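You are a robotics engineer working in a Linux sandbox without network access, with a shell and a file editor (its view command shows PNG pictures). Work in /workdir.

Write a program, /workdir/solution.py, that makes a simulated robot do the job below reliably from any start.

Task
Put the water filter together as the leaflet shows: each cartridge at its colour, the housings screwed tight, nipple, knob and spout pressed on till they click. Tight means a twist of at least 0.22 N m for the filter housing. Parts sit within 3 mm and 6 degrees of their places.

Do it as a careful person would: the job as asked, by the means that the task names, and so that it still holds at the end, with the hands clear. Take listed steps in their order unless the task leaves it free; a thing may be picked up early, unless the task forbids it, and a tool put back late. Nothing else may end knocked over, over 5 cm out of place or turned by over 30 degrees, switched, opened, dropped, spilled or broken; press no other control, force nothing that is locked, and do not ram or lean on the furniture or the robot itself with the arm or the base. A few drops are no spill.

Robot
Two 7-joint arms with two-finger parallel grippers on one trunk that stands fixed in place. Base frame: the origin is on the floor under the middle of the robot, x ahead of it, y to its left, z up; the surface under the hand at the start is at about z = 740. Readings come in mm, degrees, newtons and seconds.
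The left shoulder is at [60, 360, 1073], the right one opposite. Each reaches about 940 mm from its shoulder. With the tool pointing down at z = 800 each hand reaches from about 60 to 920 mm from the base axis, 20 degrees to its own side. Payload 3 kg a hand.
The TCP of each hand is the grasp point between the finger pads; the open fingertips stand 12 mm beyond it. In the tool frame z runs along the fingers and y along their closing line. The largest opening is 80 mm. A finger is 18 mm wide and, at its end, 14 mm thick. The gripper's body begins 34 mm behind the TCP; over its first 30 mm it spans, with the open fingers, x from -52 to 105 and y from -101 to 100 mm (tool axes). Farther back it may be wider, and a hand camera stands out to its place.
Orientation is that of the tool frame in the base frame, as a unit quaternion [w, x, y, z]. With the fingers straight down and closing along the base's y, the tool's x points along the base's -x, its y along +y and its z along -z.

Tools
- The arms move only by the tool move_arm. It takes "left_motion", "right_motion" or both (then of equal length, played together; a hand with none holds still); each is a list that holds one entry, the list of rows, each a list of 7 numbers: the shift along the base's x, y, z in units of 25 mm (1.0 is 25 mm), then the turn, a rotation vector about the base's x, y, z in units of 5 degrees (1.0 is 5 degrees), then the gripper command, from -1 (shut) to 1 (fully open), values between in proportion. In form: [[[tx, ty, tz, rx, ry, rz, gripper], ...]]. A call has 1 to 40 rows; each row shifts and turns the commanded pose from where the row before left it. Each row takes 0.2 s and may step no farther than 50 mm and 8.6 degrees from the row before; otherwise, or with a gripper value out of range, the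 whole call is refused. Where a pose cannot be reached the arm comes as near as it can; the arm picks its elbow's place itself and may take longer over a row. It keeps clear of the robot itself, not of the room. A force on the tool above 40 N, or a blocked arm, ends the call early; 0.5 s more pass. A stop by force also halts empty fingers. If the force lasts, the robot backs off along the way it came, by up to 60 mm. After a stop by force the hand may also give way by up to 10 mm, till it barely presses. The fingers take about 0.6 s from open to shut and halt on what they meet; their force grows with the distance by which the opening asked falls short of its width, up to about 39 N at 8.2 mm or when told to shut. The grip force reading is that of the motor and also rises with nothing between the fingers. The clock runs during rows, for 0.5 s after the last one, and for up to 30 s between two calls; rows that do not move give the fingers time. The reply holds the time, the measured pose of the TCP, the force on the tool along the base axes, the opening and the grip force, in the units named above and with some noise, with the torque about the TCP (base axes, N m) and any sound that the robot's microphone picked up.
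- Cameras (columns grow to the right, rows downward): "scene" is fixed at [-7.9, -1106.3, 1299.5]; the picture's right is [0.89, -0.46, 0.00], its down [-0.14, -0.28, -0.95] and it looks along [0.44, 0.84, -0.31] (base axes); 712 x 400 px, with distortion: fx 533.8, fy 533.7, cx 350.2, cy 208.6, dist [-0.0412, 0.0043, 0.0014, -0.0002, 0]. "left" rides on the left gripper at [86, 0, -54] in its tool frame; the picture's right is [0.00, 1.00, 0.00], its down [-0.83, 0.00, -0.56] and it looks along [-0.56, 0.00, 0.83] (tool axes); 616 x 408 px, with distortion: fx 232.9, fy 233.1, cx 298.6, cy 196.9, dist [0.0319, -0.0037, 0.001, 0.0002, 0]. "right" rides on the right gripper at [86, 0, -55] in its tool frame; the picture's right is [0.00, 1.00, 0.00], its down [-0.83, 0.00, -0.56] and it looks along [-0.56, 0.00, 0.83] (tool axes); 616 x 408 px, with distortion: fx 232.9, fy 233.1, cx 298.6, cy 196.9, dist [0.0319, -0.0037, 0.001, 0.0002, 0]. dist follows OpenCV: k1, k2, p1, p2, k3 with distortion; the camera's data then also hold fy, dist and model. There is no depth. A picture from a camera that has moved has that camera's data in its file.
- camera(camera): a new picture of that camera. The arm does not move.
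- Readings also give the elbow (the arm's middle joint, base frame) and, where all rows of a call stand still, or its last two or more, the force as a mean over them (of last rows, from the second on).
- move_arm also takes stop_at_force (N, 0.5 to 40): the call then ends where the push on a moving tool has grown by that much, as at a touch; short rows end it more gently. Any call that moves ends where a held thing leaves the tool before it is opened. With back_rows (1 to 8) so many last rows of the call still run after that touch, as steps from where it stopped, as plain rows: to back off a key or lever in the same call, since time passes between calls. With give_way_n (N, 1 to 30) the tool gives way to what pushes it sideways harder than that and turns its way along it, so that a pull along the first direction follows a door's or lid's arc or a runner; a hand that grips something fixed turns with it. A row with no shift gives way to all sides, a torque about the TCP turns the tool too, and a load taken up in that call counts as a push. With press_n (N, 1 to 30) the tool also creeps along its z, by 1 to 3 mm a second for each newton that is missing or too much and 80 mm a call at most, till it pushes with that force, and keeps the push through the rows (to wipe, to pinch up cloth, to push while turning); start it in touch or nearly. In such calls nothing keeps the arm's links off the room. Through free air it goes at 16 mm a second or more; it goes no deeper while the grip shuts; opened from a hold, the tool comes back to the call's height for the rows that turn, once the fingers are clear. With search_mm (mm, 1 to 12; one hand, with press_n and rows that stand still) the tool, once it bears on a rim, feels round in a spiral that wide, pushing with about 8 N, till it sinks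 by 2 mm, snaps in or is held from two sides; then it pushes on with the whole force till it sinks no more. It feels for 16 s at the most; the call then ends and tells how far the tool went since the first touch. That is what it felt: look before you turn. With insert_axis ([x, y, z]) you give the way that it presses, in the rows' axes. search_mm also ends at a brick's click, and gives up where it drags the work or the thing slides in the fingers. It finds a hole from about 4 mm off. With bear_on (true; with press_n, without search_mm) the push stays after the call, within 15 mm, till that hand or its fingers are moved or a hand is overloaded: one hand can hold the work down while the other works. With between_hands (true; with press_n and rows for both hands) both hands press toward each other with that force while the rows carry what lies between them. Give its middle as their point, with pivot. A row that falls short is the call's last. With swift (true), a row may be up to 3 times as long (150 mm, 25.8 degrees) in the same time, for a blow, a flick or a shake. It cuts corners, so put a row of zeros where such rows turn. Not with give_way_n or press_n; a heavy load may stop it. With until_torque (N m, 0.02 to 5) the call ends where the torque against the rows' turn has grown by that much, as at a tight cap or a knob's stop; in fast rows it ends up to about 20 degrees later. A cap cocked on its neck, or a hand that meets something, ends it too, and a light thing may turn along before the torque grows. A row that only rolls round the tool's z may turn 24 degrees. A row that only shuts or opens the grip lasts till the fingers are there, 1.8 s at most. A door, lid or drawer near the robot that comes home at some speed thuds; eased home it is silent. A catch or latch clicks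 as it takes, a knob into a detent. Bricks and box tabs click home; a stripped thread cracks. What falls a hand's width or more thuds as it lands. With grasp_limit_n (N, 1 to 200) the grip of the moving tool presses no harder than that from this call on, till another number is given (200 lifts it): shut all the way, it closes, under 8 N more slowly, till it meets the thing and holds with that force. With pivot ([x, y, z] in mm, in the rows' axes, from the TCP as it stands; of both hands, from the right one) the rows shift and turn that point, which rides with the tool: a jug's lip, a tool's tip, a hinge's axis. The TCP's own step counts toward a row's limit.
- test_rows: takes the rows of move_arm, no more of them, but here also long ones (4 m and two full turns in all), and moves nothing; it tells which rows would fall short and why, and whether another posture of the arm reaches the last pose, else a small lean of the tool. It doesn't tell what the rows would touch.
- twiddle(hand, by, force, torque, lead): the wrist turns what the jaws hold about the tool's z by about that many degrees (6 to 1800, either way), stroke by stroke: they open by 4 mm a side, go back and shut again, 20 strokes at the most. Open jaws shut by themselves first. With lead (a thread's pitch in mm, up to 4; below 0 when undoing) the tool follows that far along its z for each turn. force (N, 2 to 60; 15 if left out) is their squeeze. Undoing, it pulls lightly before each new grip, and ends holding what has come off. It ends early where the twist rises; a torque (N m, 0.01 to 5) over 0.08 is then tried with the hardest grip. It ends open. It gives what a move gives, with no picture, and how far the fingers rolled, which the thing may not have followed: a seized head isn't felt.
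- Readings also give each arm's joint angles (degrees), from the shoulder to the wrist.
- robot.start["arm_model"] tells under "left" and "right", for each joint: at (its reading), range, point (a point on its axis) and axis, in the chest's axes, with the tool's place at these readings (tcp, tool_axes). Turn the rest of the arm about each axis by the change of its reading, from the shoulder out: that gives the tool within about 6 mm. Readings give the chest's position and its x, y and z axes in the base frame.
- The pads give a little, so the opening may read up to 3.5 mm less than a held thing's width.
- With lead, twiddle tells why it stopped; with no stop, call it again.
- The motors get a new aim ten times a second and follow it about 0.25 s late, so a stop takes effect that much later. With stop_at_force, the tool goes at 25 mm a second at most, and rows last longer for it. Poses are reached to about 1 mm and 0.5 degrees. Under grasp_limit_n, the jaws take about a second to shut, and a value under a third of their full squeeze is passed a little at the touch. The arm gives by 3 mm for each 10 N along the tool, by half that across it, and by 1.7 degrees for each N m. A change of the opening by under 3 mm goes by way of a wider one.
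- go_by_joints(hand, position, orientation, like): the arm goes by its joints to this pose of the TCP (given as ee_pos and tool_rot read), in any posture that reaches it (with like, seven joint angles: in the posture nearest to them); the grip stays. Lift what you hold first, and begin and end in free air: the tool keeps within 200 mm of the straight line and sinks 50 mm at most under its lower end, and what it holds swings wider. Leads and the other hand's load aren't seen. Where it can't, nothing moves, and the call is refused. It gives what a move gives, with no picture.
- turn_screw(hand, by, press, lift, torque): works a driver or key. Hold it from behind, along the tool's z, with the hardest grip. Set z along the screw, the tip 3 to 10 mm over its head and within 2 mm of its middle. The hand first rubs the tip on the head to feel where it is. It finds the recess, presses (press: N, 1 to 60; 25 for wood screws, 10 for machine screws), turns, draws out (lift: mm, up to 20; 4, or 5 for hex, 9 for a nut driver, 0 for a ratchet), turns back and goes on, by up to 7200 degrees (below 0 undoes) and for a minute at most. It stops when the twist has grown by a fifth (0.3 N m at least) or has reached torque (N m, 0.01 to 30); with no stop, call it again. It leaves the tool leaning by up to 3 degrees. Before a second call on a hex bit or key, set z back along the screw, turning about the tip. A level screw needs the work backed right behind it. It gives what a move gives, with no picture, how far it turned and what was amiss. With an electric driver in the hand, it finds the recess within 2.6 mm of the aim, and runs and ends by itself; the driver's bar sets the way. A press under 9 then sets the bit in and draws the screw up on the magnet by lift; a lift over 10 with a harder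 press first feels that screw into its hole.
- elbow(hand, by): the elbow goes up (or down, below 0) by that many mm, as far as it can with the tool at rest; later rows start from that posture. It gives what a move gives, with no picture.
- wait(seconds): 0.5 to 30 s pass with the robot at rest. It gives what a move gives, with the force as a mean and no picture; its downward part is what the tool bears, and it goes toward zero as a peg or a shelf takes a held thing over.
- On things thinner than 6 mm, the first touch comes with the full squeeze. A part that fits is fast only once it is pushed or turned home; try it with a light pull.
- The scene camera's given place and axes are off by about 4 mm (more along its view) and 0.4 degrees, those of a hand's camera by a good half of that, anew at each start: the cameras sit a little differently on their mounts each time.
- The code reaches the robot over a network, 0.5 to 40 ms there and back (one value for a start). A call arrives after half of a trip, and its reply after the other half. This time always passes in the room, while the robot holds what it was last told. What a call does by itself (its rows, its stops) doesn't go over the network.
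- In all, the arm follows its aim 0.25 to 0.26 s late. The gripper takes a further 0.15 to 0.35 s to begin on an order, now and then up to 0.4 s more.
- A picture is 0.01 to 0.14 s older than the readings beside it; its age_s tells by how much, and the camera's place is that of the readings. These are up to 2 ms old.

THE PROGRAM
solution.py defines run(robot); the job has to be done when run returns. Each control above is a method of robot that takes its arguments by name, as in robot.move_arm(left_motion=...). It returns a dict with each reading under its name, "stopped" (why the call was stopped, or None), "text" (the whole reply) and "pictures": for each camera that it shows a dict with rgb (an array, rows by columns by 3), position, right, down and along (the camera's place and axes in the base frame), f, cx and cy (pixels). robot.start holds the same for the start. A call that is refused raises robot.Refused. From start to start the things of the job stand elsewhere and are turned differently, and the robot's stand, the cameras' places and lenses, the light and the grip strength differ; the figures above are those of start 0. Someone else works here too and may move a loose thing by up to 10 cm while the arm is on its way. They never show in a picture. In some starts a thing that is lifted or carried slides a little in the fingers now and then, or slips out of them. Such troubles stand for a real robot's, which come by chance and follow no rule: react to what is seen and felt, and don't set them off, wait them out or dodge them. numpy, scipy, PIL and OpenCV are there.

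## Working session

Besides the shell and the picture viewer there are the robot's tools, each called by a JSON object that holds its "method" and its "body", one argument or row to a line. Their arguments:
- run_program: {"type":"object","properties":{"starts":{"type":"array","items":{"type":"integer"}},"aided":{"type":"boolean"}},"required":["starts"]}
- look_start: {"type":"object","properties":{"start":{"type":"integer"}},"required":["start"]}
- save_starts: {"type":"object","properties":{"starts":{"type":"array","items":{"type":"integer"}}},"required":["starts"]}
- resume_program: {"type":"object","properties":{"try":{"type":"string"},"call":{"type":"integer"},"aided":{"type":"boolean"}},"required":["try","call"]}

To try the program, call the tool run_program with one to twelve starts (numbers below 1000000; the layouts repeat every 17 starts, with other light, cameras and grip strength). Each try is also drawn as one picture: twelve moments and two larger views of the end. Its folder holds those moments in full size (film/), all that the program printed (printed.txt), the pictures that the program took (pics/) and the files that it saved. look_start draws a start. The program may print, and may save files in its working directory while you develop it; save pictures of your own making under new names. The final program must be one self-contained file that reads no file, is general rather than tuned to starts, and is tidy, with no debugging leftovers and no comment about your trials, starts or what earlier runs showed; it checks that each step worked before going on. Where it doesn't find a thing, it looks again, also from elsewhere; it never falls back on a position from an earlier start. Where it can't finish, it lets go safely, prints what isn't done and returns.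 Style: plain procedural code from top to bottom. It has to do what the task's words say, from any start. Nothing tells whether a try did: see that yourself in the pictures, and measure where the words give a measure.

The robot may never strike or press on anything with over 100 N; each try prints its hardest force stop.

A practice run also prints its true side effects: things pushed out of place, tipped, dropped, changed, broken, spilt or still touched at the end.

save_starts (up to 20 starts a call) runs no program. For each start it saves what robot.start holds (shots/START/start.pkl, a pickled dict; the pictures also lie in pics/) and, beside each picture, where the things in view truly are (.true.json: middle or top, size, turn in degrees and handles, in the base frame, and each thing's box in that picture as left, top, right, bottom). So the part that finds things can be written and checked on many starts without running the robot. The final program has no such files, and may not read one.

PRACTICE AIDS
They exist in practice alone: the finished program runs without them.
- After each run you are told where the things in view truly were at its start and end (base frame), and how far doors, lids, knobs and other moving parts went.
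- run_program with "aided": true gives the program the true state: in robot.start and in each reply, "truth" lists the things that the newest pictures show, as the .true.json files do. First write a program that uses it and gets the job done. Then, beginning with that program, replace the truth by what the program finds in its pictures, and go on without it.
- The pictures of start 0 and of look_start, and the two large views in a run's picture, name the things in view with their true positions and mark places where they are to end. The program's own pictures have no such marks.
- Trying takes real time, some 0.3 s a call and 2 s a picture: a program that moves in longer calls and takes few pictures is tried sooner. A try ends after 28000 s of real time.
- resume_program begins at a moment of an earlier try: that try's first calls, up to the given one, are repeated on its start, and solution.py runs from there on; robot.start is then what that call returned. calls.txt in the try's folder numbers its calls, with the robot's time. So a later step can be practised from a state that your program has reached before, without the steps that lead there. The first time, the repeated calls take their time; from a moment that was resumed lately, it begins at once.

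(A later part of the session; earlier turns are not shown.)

View /workdir/v/x.png

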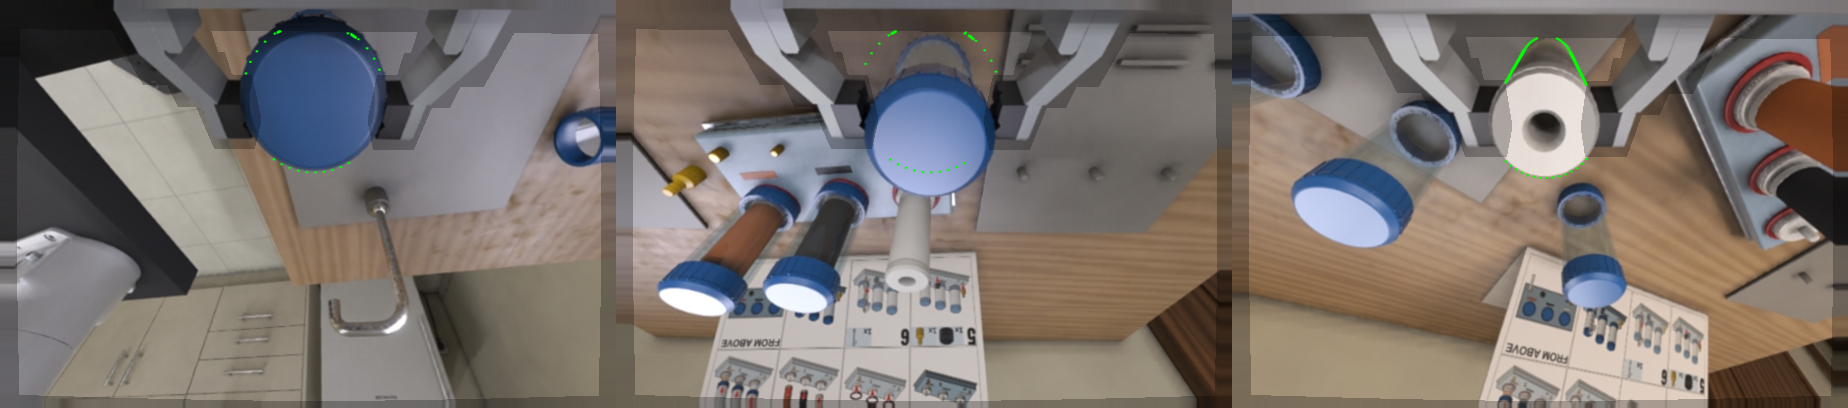

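```bash
cd /workdir && wc -l src/*.py && cat src/a_shapes.py src/b_vision.py
```

```text
  290 src/a_shapes.py
  266 src/b_vision.py
  127 src/c_search.py
  304 src/d_plan.py
  250 src/e_move.py
  243 src/f_job.py
 1480 total
"""Puts the water filter together.

The hand cameras find every thing by fitting its outline to the pictures. Each part is then gripped,
stood upright or passed to the other hand if need be, and put in its place by sight and by feel.
Lengths are in mm and angles in degrees.
"""
import cv2
import numpy as np
from scipy.spatial.transform import Rotation

# ---------------------------------------------------------------- geometry

TABLE = 740.0
UP = np.array([0.0, 0.0, 1.0])
DOWN = np.diag([-1.0, 1.0, -1.0])


def vec(*values):
    return np.array(values, float)


def norm(v):
    return np.sqrt(np.einsum('...i,...i->...', v, v))


def unit(v):
    return v / np.maximum(norm(v), 1e-9)[..., None]


def turn(vector):
    """The rotation matrix of a rotation vector."""
    return Rotation.from_rotvec(np.array(vector, float), degrees=True).as_matrix()


def turn_of(matrix):
    return Rotation.from_matrix(matrix).as_rotvec(degrees=True)


def swing(a, b):
    """The shortest rotation vector that takes the direction a to the direction b."""
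    axis = np.cross(a, b + vec(1e-7, 2e-7, 0))
    return unit(axis) * np.degrees(np.arctan2(norm(axis), np.sum(a * b, -1)))[..., None]


def heading(v):
    return np.degrees(np.arctan2(v[..., 1], v[..., 0]))


def wrapped(angle):
    return (angle + 180) % 360 - 180


def circle(radius, z, count):
    angle = np.linspace(0, 2 * np.pi, count + 1)
    return np.stack([radius * np.cos(angle), radius * np.sin(angle), np.full(count + 1, float(z))], 1)


def lattice(xs, ys, zs):
    return np.stack(np.meshgrid(xs, ys, zs, indexing='ij'), -1).reshape(-1, 3).astype(float)


# ---------------------------------------------------------------- the things' shapes
# A thing's own frame has its origin in the middle of its underside and z along its axis.
# Drums and wires are round bodies, blocks are boxes, lines are straight edges that can be seen,
# and spots are points with a known colour.

DECK = 32.0
BOARD = 8.0
BOSSES = [(-87.0, 25.0), (0.0, 25.0), (87.0, 25.0)]
PINS = {'nipple': (-105.0, -45.0, 4.8), 'knob': (45.0, -45.0, 3.8), 'spout': (108.0, -45.0, 5.8)}
CARTRIDGES = ['sediment cartridge', 'carbon cartridge', 'ceramic cartridge']
GOOSENECK = np.array([(0, 0, 33), (0, 0, 150), (0, -2, 160), (0, -7, 168), (0, -15, 173.5), (0, -25, 175.5),
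                      (0, -48, 175.5), (0, -56, 172), (0, -60, 163), (0, -60, 148)], float)


def drum(low, high, radius, colour=None, bevel=0.5, x=0.0, y=0.0, glass=False):
    return dict(low=low, high=high, radius=radius, colour=colour, bevel=bevel, at=vec(x, y, 0), glass=glass)


def polygon(corners):
    corners = np.array(corners, float)
    return list(zip(corners, np.roll(corners, -1, 0)))


def rectangle(x, y, z, half_x, half_y):
    return polygon([(x + i * half_x, y + j * half_y, z) for i, j in ((-1, -1), (1, -1), (1, 1), (-1, 1))])


def shape(spots=(), drums=(), wires=(), blocks=(), lines=()):
    """Gathers a shape, with its bodies as solids: (middle, axes, half sizes, round, see-through)."""
    solids = [(d['at'] + UP * (d['low'] + d['high']) / 2, np.eye(3),
               vec(d['radius'], d['radius'], (d['high'] - d['low']) / 2), True, d['glass']) for d in drums]
    solids += [((a + b) / 2, turn(swing(UP, unit(b - a))), vec(radius, radius, norm(b - a) / 2 + 1), True, False)
               for path, radius, _ in wires for a, b in zip(path, path[1:])]
    solids += [(vec(*middle), turn((lean, 0, 0)), vec(*half), False, False) for middle, half, lean in blocks]
    bounds = [middle + sign * (norm(axes[:, :2]) * half[0] + abs(axes[:, 2]) * half[2] if is_round else abs(axes) @ half)
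              for middle, axes, half, is_round, _ in solids for sign in (-1, 1)]
    return dict(spots=[(vec(*point), colour) for point, colour in spots], drums=drums, wires=wires, lines=lines,
                solids=solids, low=np.min(bounds, 0), high=np.max(bounds, 0))


SHAPES = {
    'base': shape(
        spots=[((x, y, DECK), 'sky') for x, y in ((0, -42), (-44, -8), (44, -8), (-50, -48), (76, -42))],
        drums=[drum(DECK - 1, DECK + 14, 22.4, 'white', 4, x, y) for x, y in BOSSES]
        + [drum(DECK + 13, DECK + 30, 5, None, 2.2, x, y) for x, y in BOSSES]
        + [drum(DECK - 0.5, DECK + 14, radius, None, 1.5, x, y) for x, y, radius in PINS.values()],
        blocks=[((0, 0, DECK / 2), (130, 62.5, DECK / 2), 0), ((0, 0, 3), (135, 67.5, 3), 0)],
        lines=[line for x, _ in BOSSES for line in rectangle(x, -14.6, DECK + 0.5, 20, 4.5)]),
    'board': shape(
        spots=[((x, y, BOARD), 'grey') for x in (0, -112, 112) for y in (-20, -132, 132)],
        blocks=[((0, 0, BOARD / 2), (130, 150, BOARD / 2), 0)],
        lines=rectangle(0, 0, BOARD, 130, 150)),
    'racks': shape(
        drums=[drum(BOARD, 26, 4.5, None, 1, x, 40) for x in (-88, 0, 88)],
        blocks=[((x, -85, 12), (33, 15, 4), 0) for x in (-88, 0, 88)]),
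    'socket': shape(drums=[drum(BOARD, 35, 14.5, None, 1.5, 80, -36)]),
    'leaflet': shape(
        spots=[((x, y, z), 'white') for x in (0, -204, 204) for y, z in ((-90, 10), (-20, 125))],
        blocks=[((0, -12, 131), (210, 4, 156), -31.5), ((0, 0, 3), (210, 97, 3), 0)],
        lines=polygon([(-210, -96, 2), (210, -96, 2), (210, 65, 265), (-210, 65, 265)])),
    'ring': shape(
        spots=[(point, 'red') for point in circle(25.3, 2.5, 7)[:-1]],
        wires=[(circle(25.4, 2.5, 24), 2.6, 'red')]),
    'sediment cartridge': shape(
        spots=[((10, 0, 96), 'bright')] + [((0, 0, z), 'white') for z in (17, 52, 70, 34)],
        drums=[drum(0, 104.5, 18, 'white', 0.6)]),
    'housing': shape(
        spots=[((0, 0, 110), 'blue')] + [(point, 'blue') for point in circle(23, 112, 3)[:-1]]
        + [(point, 'blue') for point in circle(25.5, 10, 5)[:-1]],
        drums=[drum(0, 21, 28.2, 'blue', 2.5), drum(21, 104, 25, glass=True), drum(103.5, 126, 27, 'blue', 4)]),
    'nipple': shape(
        spots=[((0, 0, z), 'yellow') for z in (14, 4, 24, 38)],
        drums=[drum(0, 23, 10.8, 'yellow', 1.2), drum(24.5, 44.3, 5.4, 'yellow', 1.2)]),
    'knob': shape(
        spots=[((0, 0, 8), 'black')] + [(point, 'black') for point in circle(8, 8, 3)[:-1]],
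        drums=[drum(0, 22, 14.2, 'black', 2.3)]),
    'spout': shape(
        spots=[(point, 'shiny') for point in GOOSENECK[[1, 0, 4, 6, 9]]] + [((0, 0, 90), 'shiny')],
        drums=[drum(0, 29.5, 11, None, 1)],
        wires=[(GOOSENECK, 5.45, None)]),
}
for name, tint in (('carbon cartridge', 'black'), ('ceramic cartridge', 'orange')):
    banded = [drum(0, 9, 18), drum(9, 95.5, 17.9, tint, 0), drum(95.5, 104.5, 18)]
    SHAPES[name] = shape(spots=[((0, 0, z), tint) for z in (88, 52, 17, 70, 34)], drums=banded)


def thing(kind, pos, rot):
    return dict(kind=kind, pos=np.array(pos, float), rot=np.array(rot, float))


def point_of(item, x, y, z):
    return item['pos'] + item['rot'] @ vec(x, y, z)


def height_of(kind):
    return SHAPES[kind]['high'][2]


def middle_of(item):
    return point_of(item, 0, 0, height_of(item['kind']) / 2)


def tilt_of(item):
    return float(norm(swing(UP, item['rot'][:, 2])))


def reversed_part(part):
    """The part turned end for end in the same space."""
    return dict(part, pos=point_of(part, 0, 0, height_of(part['kind'])), rot=part['rot'] @ DOWN)


def gap(points, items, limit, glass=True):
    """The signed distance from each point to the nearest of the things, or the limit if that is less."""
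    flat = points.reshape(-1, 3)
    nearest = np.full(len(flat), float(limit))
    for item in items:
        form = SHAPES[item['kind']]
        local = (flat - item['pos']) @ item['rot']
        close = np.flatnonzero(((local > form['low'] - limit) & (local < form['high'] + limit)).all(1))
        local = local[close]
        for middle, axes, half, is_round, see_through in form['solids'] if len(close) else ():
            if see_through and not glass:
                continue
            out = abs((local - middle) @ axes)
            out = np.stack([np.hypot(out[:, 0], out[:, 1]), out[:, 2]], 1) - half[1:] if is_round else out - half
            nearest[close] = np.minimum(nearest[close], norm(np.maximum(out, 0)) + np.minimum(out.max(1), 0))
    return nearest.reshape(points.shape[:-1])


def underside(kind, rot):
    """How far a part's lowest point lies above its origin, for one or many orientations."""
    lows = []
    for middle, axes, half, _, _ in SHAPES[kind]['solids']:
        rise = np.clip(abs(rot[..., 2, :] @ axes[:, 2]), 0, 1)
        lows.append(rot[..., 2, :] @ middle - half[2] * rise - half[0] * np.sqrt(1 - rise ** 2))
    return np.min(lows, 0)


def outline(kind, eye, step):
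    """The outline of a shape as seen from many places, all in the shape's own frame.

    Gives points about a step apart, their outward normals, their weights and the colours inside them.
    """
    form = SHAPES[kind]
    eye = eye[:, None]
    pieces = []

    def spaced(length, least=1):
        count = max(least, int(round(length / step)))
        return (np.arange(count) + 0.5) / count

    def add(points, tangent, outward, radius, length, colour):
        normal = np.cross(tangent, unit(points - eye))
        weight = norm(normal) * np.minimum(length / step / points.shape[-2], 1.0)
        normal = unit(normal)
        normal *= outward if np.isscalar(outward) else np.sign(np.sum(normal * outward, -1))[..., None]
        pieces.append((points + radius * normal, normal, weight, [colour] * weight.shape[1]))

    for body in form['drums']:
        if body['glass']:
            continue
        bevel = body['bevel']
        radius, low, high = body['radius'] - bevel, body['low'] + bevel, body['high'] - bevel
        away = (eye - body['at']) * vec(1, 1, 0)
        front = unit(away)
        side = np.cross(UP, front)
        limb = np.arccos(np.minimum(body['radius'] / norm(away), 1.0))
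        for sign, level in ((-1, low), (1, high)):
            radial = front * np.cos(limb)[..., None] + sign * side * np.sin(limb)[..., None]
            points = body['at'] + radius * radial + UP * (low + spaced(high - low)[:, None] * (high - low))
            add(points, UP, radial, bevel, (high - low) * (limb > 0), body['colour'])
            faces = sign * (eye[..., 2] - level) > 0
            span = np.where(faces, np.pi - limb, limb)
            angle = (np.pi * faces + span * (2 * spaced(np.pi * radius, 2) - 1))[..., None]
            radial = front * np.cos(angle) + side * np.sin(angle)
            add(body['at'] + radius * radial + UP * level, np.cross(UP, radial), radial + sign * UP, bevel,
                2 * span * body['radius'], body['colour'])
    for path, radius, colour in form['wires']:
        run = np.r_[0, np.cumsum(norm(np.diff(path, axis=0)))]
        along = spaced(run[-1]) * run[-1]
        points = np.stack([np.interp(along, run, path[:, k]) for k in range(3)], 1)
        for sign in (-1, 1):
            add(points, unit(np.diff(path, axis=0))[np.searchsorted(run, along) - 1], sign, radius, run[-1], colour)
    for a, b in form['lines']:
        add(a + spaced(norm(b - a))[:, None] * (b - a), unit(b - a), 1, 0.0, norm(b - a), None)
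    points, normals, weights = (np.concatenate([piece[k] for piece in pieces], 1) for k in range(3))
    return points, normals, weights, np.array([colour or '' for piece in pieces for colour in piece[3]])


# ---------------------------------------------------------------- the leaflet's steps
# A seat is a kind of part with its place on the base.

STEPS = [[('ring', x, y, DECK) for x, y in BOSSES],
         [(kind, x, y, DECK + 14) for kind, (x, y) in zip(CARTRIDGES, BOSSES)],
         [('housing', x, y, DECK + 5) for x, y in BOSSES]] + [[(kind, x, y, DECK)] for kind, (x, y, _) in PINS.items()]
filled = []


def open_seats():
    """The seats that are still empty in the first step that isn't finished."""
    left = [[seat for seat in step if seat not in filled] for step in STEPS]
    return next((step for step in left if step), [])


def seated(seat, base):
    return dict(thing(seat[0], point_of(base, *seat[1:]), base['rot']), seat=seat)


# ---------------------------------------------------------------- the hand's shape, in the tool frame
# Boxes as (low corner, high corner). A finger's y is counted from its pad.

HANDS = ('left', 'right')
SIDES = {'left': 1, 'right': -1}
FINGER = [((-9, 0, -7), (9, 14.5, 12)), ((-9, 8, -15), (9, 21, -7)), ((-10, 11, -34), (10, 28, -15))]
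PALM = ((-23, -102, -62), (23, 102, -34))
BODY = [PALM, ((-31, -102, -104), (31, 102, -62)), ((-52, -20, -84), (-20, 20, -40)),
        ((70, -24, -84), (110, 24, -43)), ((25, -22, -100), (80, 22, -72)), ((-30, -97, -150), (30, -40, -104))]
FLANGE = np.array([(0, 0, z, 48) for z in (-135, -170, -205, -245, -285)], float)
PAD_EDGES = [((9, 1, 8.5), (9, 7, 8.5)), ((9, 8.8, 6), (9, 9.15, -4)),
             ((9, 1.5, -6.25), (9, 7, -6.25)), ((-9, 1.5, -5.95), (-9, 7, -5.95))]
CAMERA_PLACE = vec(86, 0, -55)
CAMERA_AXES = turn((0, 0, 90)) @ turn((-34.23, 0, 0))


def both_fingers(points, opening):
    points = np.array(points, float) + vec(0, opening / 2, 0)
    return points, points * vec(1, -1, 1)


# ---------------------------------------------------------------- pictures

# Colours as limits on a pixel's measures, which are logarithms: of red / green, of blue / green,
# of red / blue, of the brightness over its median and over its surroundings, and of the contrast close by.
SOFTNESS = dict(red=0.1, blue=0.1, warm=0.12, light=0.3, peak=0.12, contrast=0.1)
COLOURS = {
    'red': dict(red=(0.3, 9), blue=(-0.27, 9)),
    'orange': dict(red=(0.32, 9), blue=(-9, -0.28)),
    'yellow': dict(red=(0.0, 0.35), blue=(-9, -0.42)),
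    'blue': dict(warm=(-9, -0.24)),
    'sky': dict(warm=(-0.42, -0.04), light=(-0.3, 9)),
    'white': dict(warm=(-0.12, 0.28), light=(-0.1, 9)),
    'bright': dict(warm=(-0.12, 0.22), light=(0.08, 9), peak=(0.08, 9)),
    'black': dict(warm=(-0.25, 0.3), light=(-9, -0.36)),
    'grey': dict(warm=(-0.15, 0.23), light=(-0.5, 0.36)),
    'shiny': dict(warm=(-0.2, 0.55), contrast=(0.14, 9)),
}
cameras = {hand: dict(place=CAMERA_PLACE, axes=CAMERA_AXES, cast={}) for hand in HANDS}


def to_pixels(view, points):
    local = (points - view['eye']) @ view['axes']
    return view['f'] * local[..., :2] / np.maximum(local[..., 2:], 1.0) + view['centre']


def read_map(view, image, points):
    """A map's values at the points' pixels, and whether the camera has a free sight of each."""
    pixels = np.clip(to_pixels(view, points) + 0.5, 0, vec(*view['free'].shape[::-1]) - 1).astype(int)
    return image[..., pixels[..., 1], pixels[..., 0]], view['free'][pixels[..., 1], pixels[..., 0]]


def sample(image, pixels):
    return cv2.remap(image, pixels.astype(np.float32), None, cv2.INTER_CUBIC, borderMode=cv2.BORDER_REPLICATE)


def place_camera(view):
    """Sets the pose of a view's camera from the hand's, and masks what the hand itself hides."""
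    view['eye'] = view['tcp'] + view['tool'] @ cameras[view['hand']]['place']
    view['axes'] = view['tool'] @ cameras[view['hand']]['axes']
    free = view['frame'].copy()
    boxes = [box for part in FINGER for box in both_fingers(lattice(*zip(*part)), view['opening'])]
    for box in boxes + [lattice(*zip(*PALM))]:
        pixels = to_pixels(view, view['tcp'] + box @ view['tool'].T)
        cv2.fillConvexPoly(free, cv2.convexHull(pixels.astype(np.int32)), 0)
    view['free'] = cv2.erode(free, np.ones((7, 7), np.uint8), borderValue=0) > 0


def make_view(hand, picture, tcp, opening):
    """Straightens a picture and works out its edges, by direction, and its colour measures."""
    f, centre = picture['f'], vec(picture['cx'], picture['cy'])
    lens = np.array([[f, 0, centre[0]], [0, picture.get('fy', f), centre[1]], [0, 0, 1]])
    ideal = np.array([[f, 0, centre[0]], [0, f, centre[1]], [0, 0, 1]])
    rgb = np.asarray(picture['rgb'], np.float32)
    size = rgb.shape[1::-1]
    source = cv2.initUndistortRectifyMap(lens, vec(*picture.get('dist', [0] * 5)), None, ideal, size, cv2.CV_32FC2)[0]
    image = cv2.GaussianBlur(np.maximum(sample(rgb, source), 0), (0, 0), 0.6)
    image *= float(np.clip(130 / (1 + np.median(image[:size[1] * 5 // 8])), 0.8, 1.6))
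    slope_x, slope_y = (cv2.Sobel(image, cv2.CV_32F, k, 1 - k, scale=0.125) for k in (1, 0))
    slopes = np.array([norm(slope_x * float(np.cos(a)) + slope_y * float(np.sin(a))) for a in np.arange(8) * np.pi / 8])
    power = np.maximum(slopes - 1.5 * np.roll(slopes, 4, 0), 0) ** 2
    edges = (255 * power / (power + 36)).astype(np.uint8)
    red, green, blue = np.log(image + 8).transpose(2, 0, 1)
    light = np.log(image.mean(2) + 8)
    measures = dict(red=red - green, blue=blue - green, warm=red - blue, light=light - np.median(light[:size[1] * 5 // 8]),
                    peak=light - cv2.blur(light, (71, 71)),
                    contrast=cv2.morphologyEx(light, cv2.MORPH_GRADIENT, np.ones((11, 11), np.uint8)))
    axes = np.array([picture['right'], picture['down'], picture['along']], float).T
    view = dict(hand=hand, tcp=np.array(tcp, float), tool=axes @ CAMERA_AXES.T, opening=opening,
                f=f, centre=centre, image=image, measures=measures, colours={},
                frame=((source >= 0) & (source <= vec(*size) - 1)).all(2).astype(np.uint8),
                edges=np.array([cv2.blur(cv2.dilate(e, np.ones((3, 3), np.uint8)), (3, 3)) for e in edges]))
    place_camera(view)
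    return view


def colour_map(view, colour):
    """How well each pixel has a colour, from 0 to 1."""
    if colour not in view['colours']:
        shares = []
        for key, (low, high) in COLOURS[colour].items():
            measure = view['measures'][key] - cameras[view['hand']]['cast'].get(key, 0)
            shares.append(np.minimum(measure - low, high - measure) / SOFTNESS[key])
        view['colours'][colour] = np.clip(np.min(shares, 0) + 0.5, 0, 1).astype(np.float32)
    return view['colours'][colour]


def colour_share(views, points, colour):
    """How well the points have a colour, over all the views that show them."""
    total, count = 0.0, 0.0
    for view in views:
        value, free = read_map(view, colour_map(view, colour), points)
        total, count = total + value * free, count + free
    return (total + 0.2) / (count + 0.7)


def edge_share(views, kind, pos, rots, way):
    """For many poses (pos, rots[way]), the share of the outline that lies near an edge of its own direction."""
    step = norm(SHAPES[kind]['high'] - SHAPES[kind]['low']) ** 0.5 * 1.25
    _, first, alike = np.unique(np.round(pos / 50) @ (1e3, 1e5, 1e7) + way, return_index=True, return_inverse=True)
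    rot = rots[way[first]]
    total, count = np.zeros(len(pos)), np.zeros(len(pos))
    for view in views:
        points, normals, weights, _ = outline(kind, np.einsum('hi,hij->hj', view['eye'] - pos[first], rot), step)
        into_view = rot.transpose(0, 2, 1) @ view['axes']
        points, weights = points @ into_view, weights / weights.sum(1, keepdims=True)
        direction = np.round(heading(normals @ into_view) / 22.5).astype(int) % 8
        origin = (pos - view['eye']) @ view['axes']
        near = np.flatnonzero((abs(to_pixels(view, pos) - view['centre']) < view['centre'] + 70).all(1))
        origin, like = origin[near], alike[near]
        rows, columns = view['free'].shape
        for k in range(points.shape[1]):
            x, y, z = (origin + points[like, k]).T
            u = np.clip(view['f'] * x / z + view['centre'][0] + 0.5, 0, columns - 1).astype(int)
            v = np.clip(view['f'] * y / z + view['centre'][1] + 0.5, 0, rows - 1).astype(int)
            weight = weights[like, k] * view['free'][v, u]
            total[near] += weight * view['edges'][direction[like, k], v, u] / 255
            count[near] += weight
    return total / (count + 0.5)


# ---------------------------------------------------------------- fitting a shape to pictures

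def visible_outline(view, item, others):
    """The points of a thing's outline that nothing hides, with their normals, weights and colours."""
    distance = norm(view['eye'] - middle_of(item))
    step = distance / view['f'] * (10 if item['kind'] in ('board', 'leaflet') else 3)
    points, normals, weights, colours = outline(item['kind'], ((view['eye'] - item['pos']) @ item['rot'])[None], step)
    points, normals, weights = points[0] @ item['rot'].T + item['pos'], normals[0] @ item['rot'].T, weights[0]
    whole = weights.sum()
    shown = np.flatnonzero(read_map(view, view['free'], points)[1] & (weights > 0.1))
    sight = view['eye'] - points[shown]
    walk = np.minimum(2 + np.arange(40) ** 1.55, norm(sight)[:, None])
    rays = points[shown, None] + unit(sight)[:, None] * walk[..., None]
    blockers = [item] + [other for other in others if other is not item]
    shown = shown[gap(rays, blockers, 0, glass=False).min(1) > -0.5]
    return points[shown], normals[shown], weights[shown], colours[shown], weights[shown].sum() / whole


def match_edges(view, points, normals, colours, reach):
    """For each outline point: the pixels to the edge along its normal, how clear that is, and pixels per mm."""
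    flat = (normals @ view['axes'])[:, :2]
    offsets = np.arange(-reach - 2, reach + 2.1, 0.5)
    pixels = to_pixels(view, points)[:, None] + unit(flat)[:, None] * offsets[:, None]
    profile = sample(view['image'], pixels)
    slope = norm(profile[:, 4:-2] - profile[:, 2:-4])
    before, here, after = slope[:, :-2], slope[:, 1:-1], slope[:, 2:]
    sideways = unit(flat)[:, None, ::-1] * vec(0.5, -0.5)
    across = norm(sample(view['image'], pixels + sideways) - sample(view['image'], pixels - sideways))[:, 4:-4]
    power = np.maximum(here - 1.5 * across, 0)
    clear = power ** 2 / (power ** 2 + 36) * (here >= before) * (here > after)
    merit = clear * (power + 1) ** 0.3 / (1 + (offsets[4:-4] / reach) ** 2)
    for colour in set(colours) - {''}:
        share = np.clip(sample(colour_map(view, colour), pixels[colours == colour]), 0, 1)
        merit[colours == colour] *= (0.5 + 0.5 * share[:, :-8]) * (1 - 0.6 * share[:, 8:])
    best = np.arange(len(points)), merit.argmax(1)
    bend = np.minimum(before[best] - 2 * here[best] + after[best], -1e-6)
    shift = offsets[4:-4][best[1]] + np.clip(0.25 * (before[best] - after[best]) / bend, -0.25, 0.25)
    return shift, clear[best], view['f'] / ((points - view['eye']) @ view['axes'][:, 2] * norm(flat))


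def robust_step(rows, shifts, weights, spread, moved, reach):
    """A least-squares step that discounts stray edges and keeps the whole change within about its spread."""
    stiffness = 1 / np.square(spread)
    step = np.zeros(len(spread))
    for scale in (reach, reach / 2, reach / 3, reach / 4):
        trust = weights / (1 + ((shifts - rows @ step) / max(scale, 0.6)) ** 2)
        step = np.linalg.solve(rows.T * trust @ rows + np.diag(stiffness), rows.T @ (trust * shifts) - stiffness * moved)
    return step


def motion_rows(points, normals, scale, pivot, frame):
    """The pixels that each outline point moves for a shift and a turn along a frame's axes."""
    return np.hstack([normals @ frame, np.radians(np.cross(points - pivot, normals)) @ frame]) * scale[:, None]


def displace(item, step, pivot, frame):
    change = turn(frame @ step[3:])
    item['pos'] = pivot + change @ (item['pos'] - pivot) + frame @ step[:3]
    item['rot'] = change @ item['rot']


def fit(item, views, others, spread, reaches=(6, 4, 2.5, 2), pivot=None, frame=np.eye(3)):
    """A copy of a thing, moved till its outline lies on the pictures' edges.

    The spread tells how far it may shift and turn along each axis. The copy's 'match' is the share
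    of its outline that lies on an edge, and its 'seen' the number of whole outlines in sight.
    """
    others = [other for other in others if other is not item]
    item = dict(item, match=0.0, seen=0.0)
    pivot = middle_of(item) if pivot is None else pivot
    moved = np.zeros(6)
    for reach in reaches:
        centre = pivot + frame @ moved[:3]
        found, item['seen'] = [], 0.0
        for view in views:
            points, normals, weights, colours, shown = visible_outline(view, item, others)
            if len(points) > 3:
                shift, clear, scale = match_edges(view, points, normals, colours, reach)
                found.append((motion_rows(points, normals, scale, centre, frame), shift, weights, clear))
                item['seen'] += shown
        if not found:
            return dict(item, match=0.0)
        rows, shift, weights, clear = (np.concatenate(column) for column in zip(*found))
        step = robust_step(rows, shift, weights * clear, vec(*spread), moved, reach)
        displace(item, step, centre, frame)
        moved += step
        item['match'] = float(np.sum(weights * clear / (1 + ((shift - rows @ step) / 1.2) ** 4)) / weights.sum())
    return item


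def pad_outline(view):
    """Points on the edges of the dark finger pads, with their normals, weights and colours."""
    ends = view['tcp'] + np.concatenate(both_fingers(PAD_EDGES, view['opening'])) @ view['tool'].T
    points = np.linspace(ends[:, 0], ends[:, 1], 6)
    normals = unit(np.cross(ends[:, 1] - ends[:, 0], points - view['eye']))
    return points.reshape(-1, 3), normals.reshape(-1, 3), np.ones(6 * len(ends)), []


def find_fingers(view):
    """Sets a camera's place on its mount roughly by the dark pads, and its colour cast by the white fingers."""
    def on_fingers(points):
        return view['tcp'] + np.concatenate(both_fingers(points, view['opening'])) @ view['tool'].T

    shifts = lattice(*[np.arange(-10.5, 10.6, 0.75)] * 3)
    offsets = shifts @ view['tool'].T
    score = -0.1 * norm(shifts)
    points, normals, _, _ = pad_outline(view)
    for point, direction in zip(points, heading(normals @ view['axes'])):
        score += read_map(view, view['edges'][round(direction / 22.5) % 8], point - offsets)[0] / 255
    for point in on_fingers(lattice([9], [3, 5, 7], [-4, 0, 3, 6])):
        score += read_map(view, colour_map(view, 'black'), point - offsets)[0]
    camera = cameras[view['hand']]
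    camera['place'] = camera['place'] + shifts[score.argmax()]
    place_camera(view)
    white = on_fingers([(9, 11.5, 0), (9, 15, -11), (9, 18, -15), (9, 21, -19)])
    camera['cast'] = {key: float(read_map(view, view['measures'][key], white)[0].mean()) for key in ('red', 'blue', 'warm')}
    view['colours'].clear()


def calibrate(views, items):
    """Finds how the cameras sit on their mounts, from the finger pads and from things that rest flat."""
    spread = vec(*[4, 4, 4, 0.15, 0.15, 0.15] * 2, *[10, 10, 0.1, 0.01, 0.01, 5] * len(items))
    moved = np.zeros(len(spread))
    for reach in (3, 2, 2):
        found = []
        for view in views:
            place_camera(view)
            sources = [pad_outline(view)] + [visible_outline(view, item, items)[:4] for item in items]
            for k, (points, normals, weights, colours) in enumerate(sources):
                if len(points) > 3:
                    shift, clear, scale = match_edges(view, points, normals, colours, reach)
                    rows = np.zeros((len(points), 2 + len(items), 6))
                    rows[:, HANDS.index(view['hand'])] = -motion_rows(points, normals, scale, view['eye'], view['tool'])
                    if k:
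                        rows[:, 1 + k] = motion_rows(points, normals, scale, items[k - 1]['pos'], np.eye(3))
                    found.append((rows.reshape(len(points), -1), shift, weights * clear))
        step = robust_step(*(np.concatenate(column) for column in zip(*found)), spread, moved, reach)
        moved += step
        for camera, change in zip(cameras.values(), step.reshape(-1, 6)):
            camera.update(place=camera['place'] + change[:3], axes=turn(change[3:]) @ camera['axes'])
        for item, change in zip(items, step.reshape(-1, 6)[2:]):
            displace(item, change, item['pos'], np.eye(3))
    for view in views:
        place_camera(view)
```

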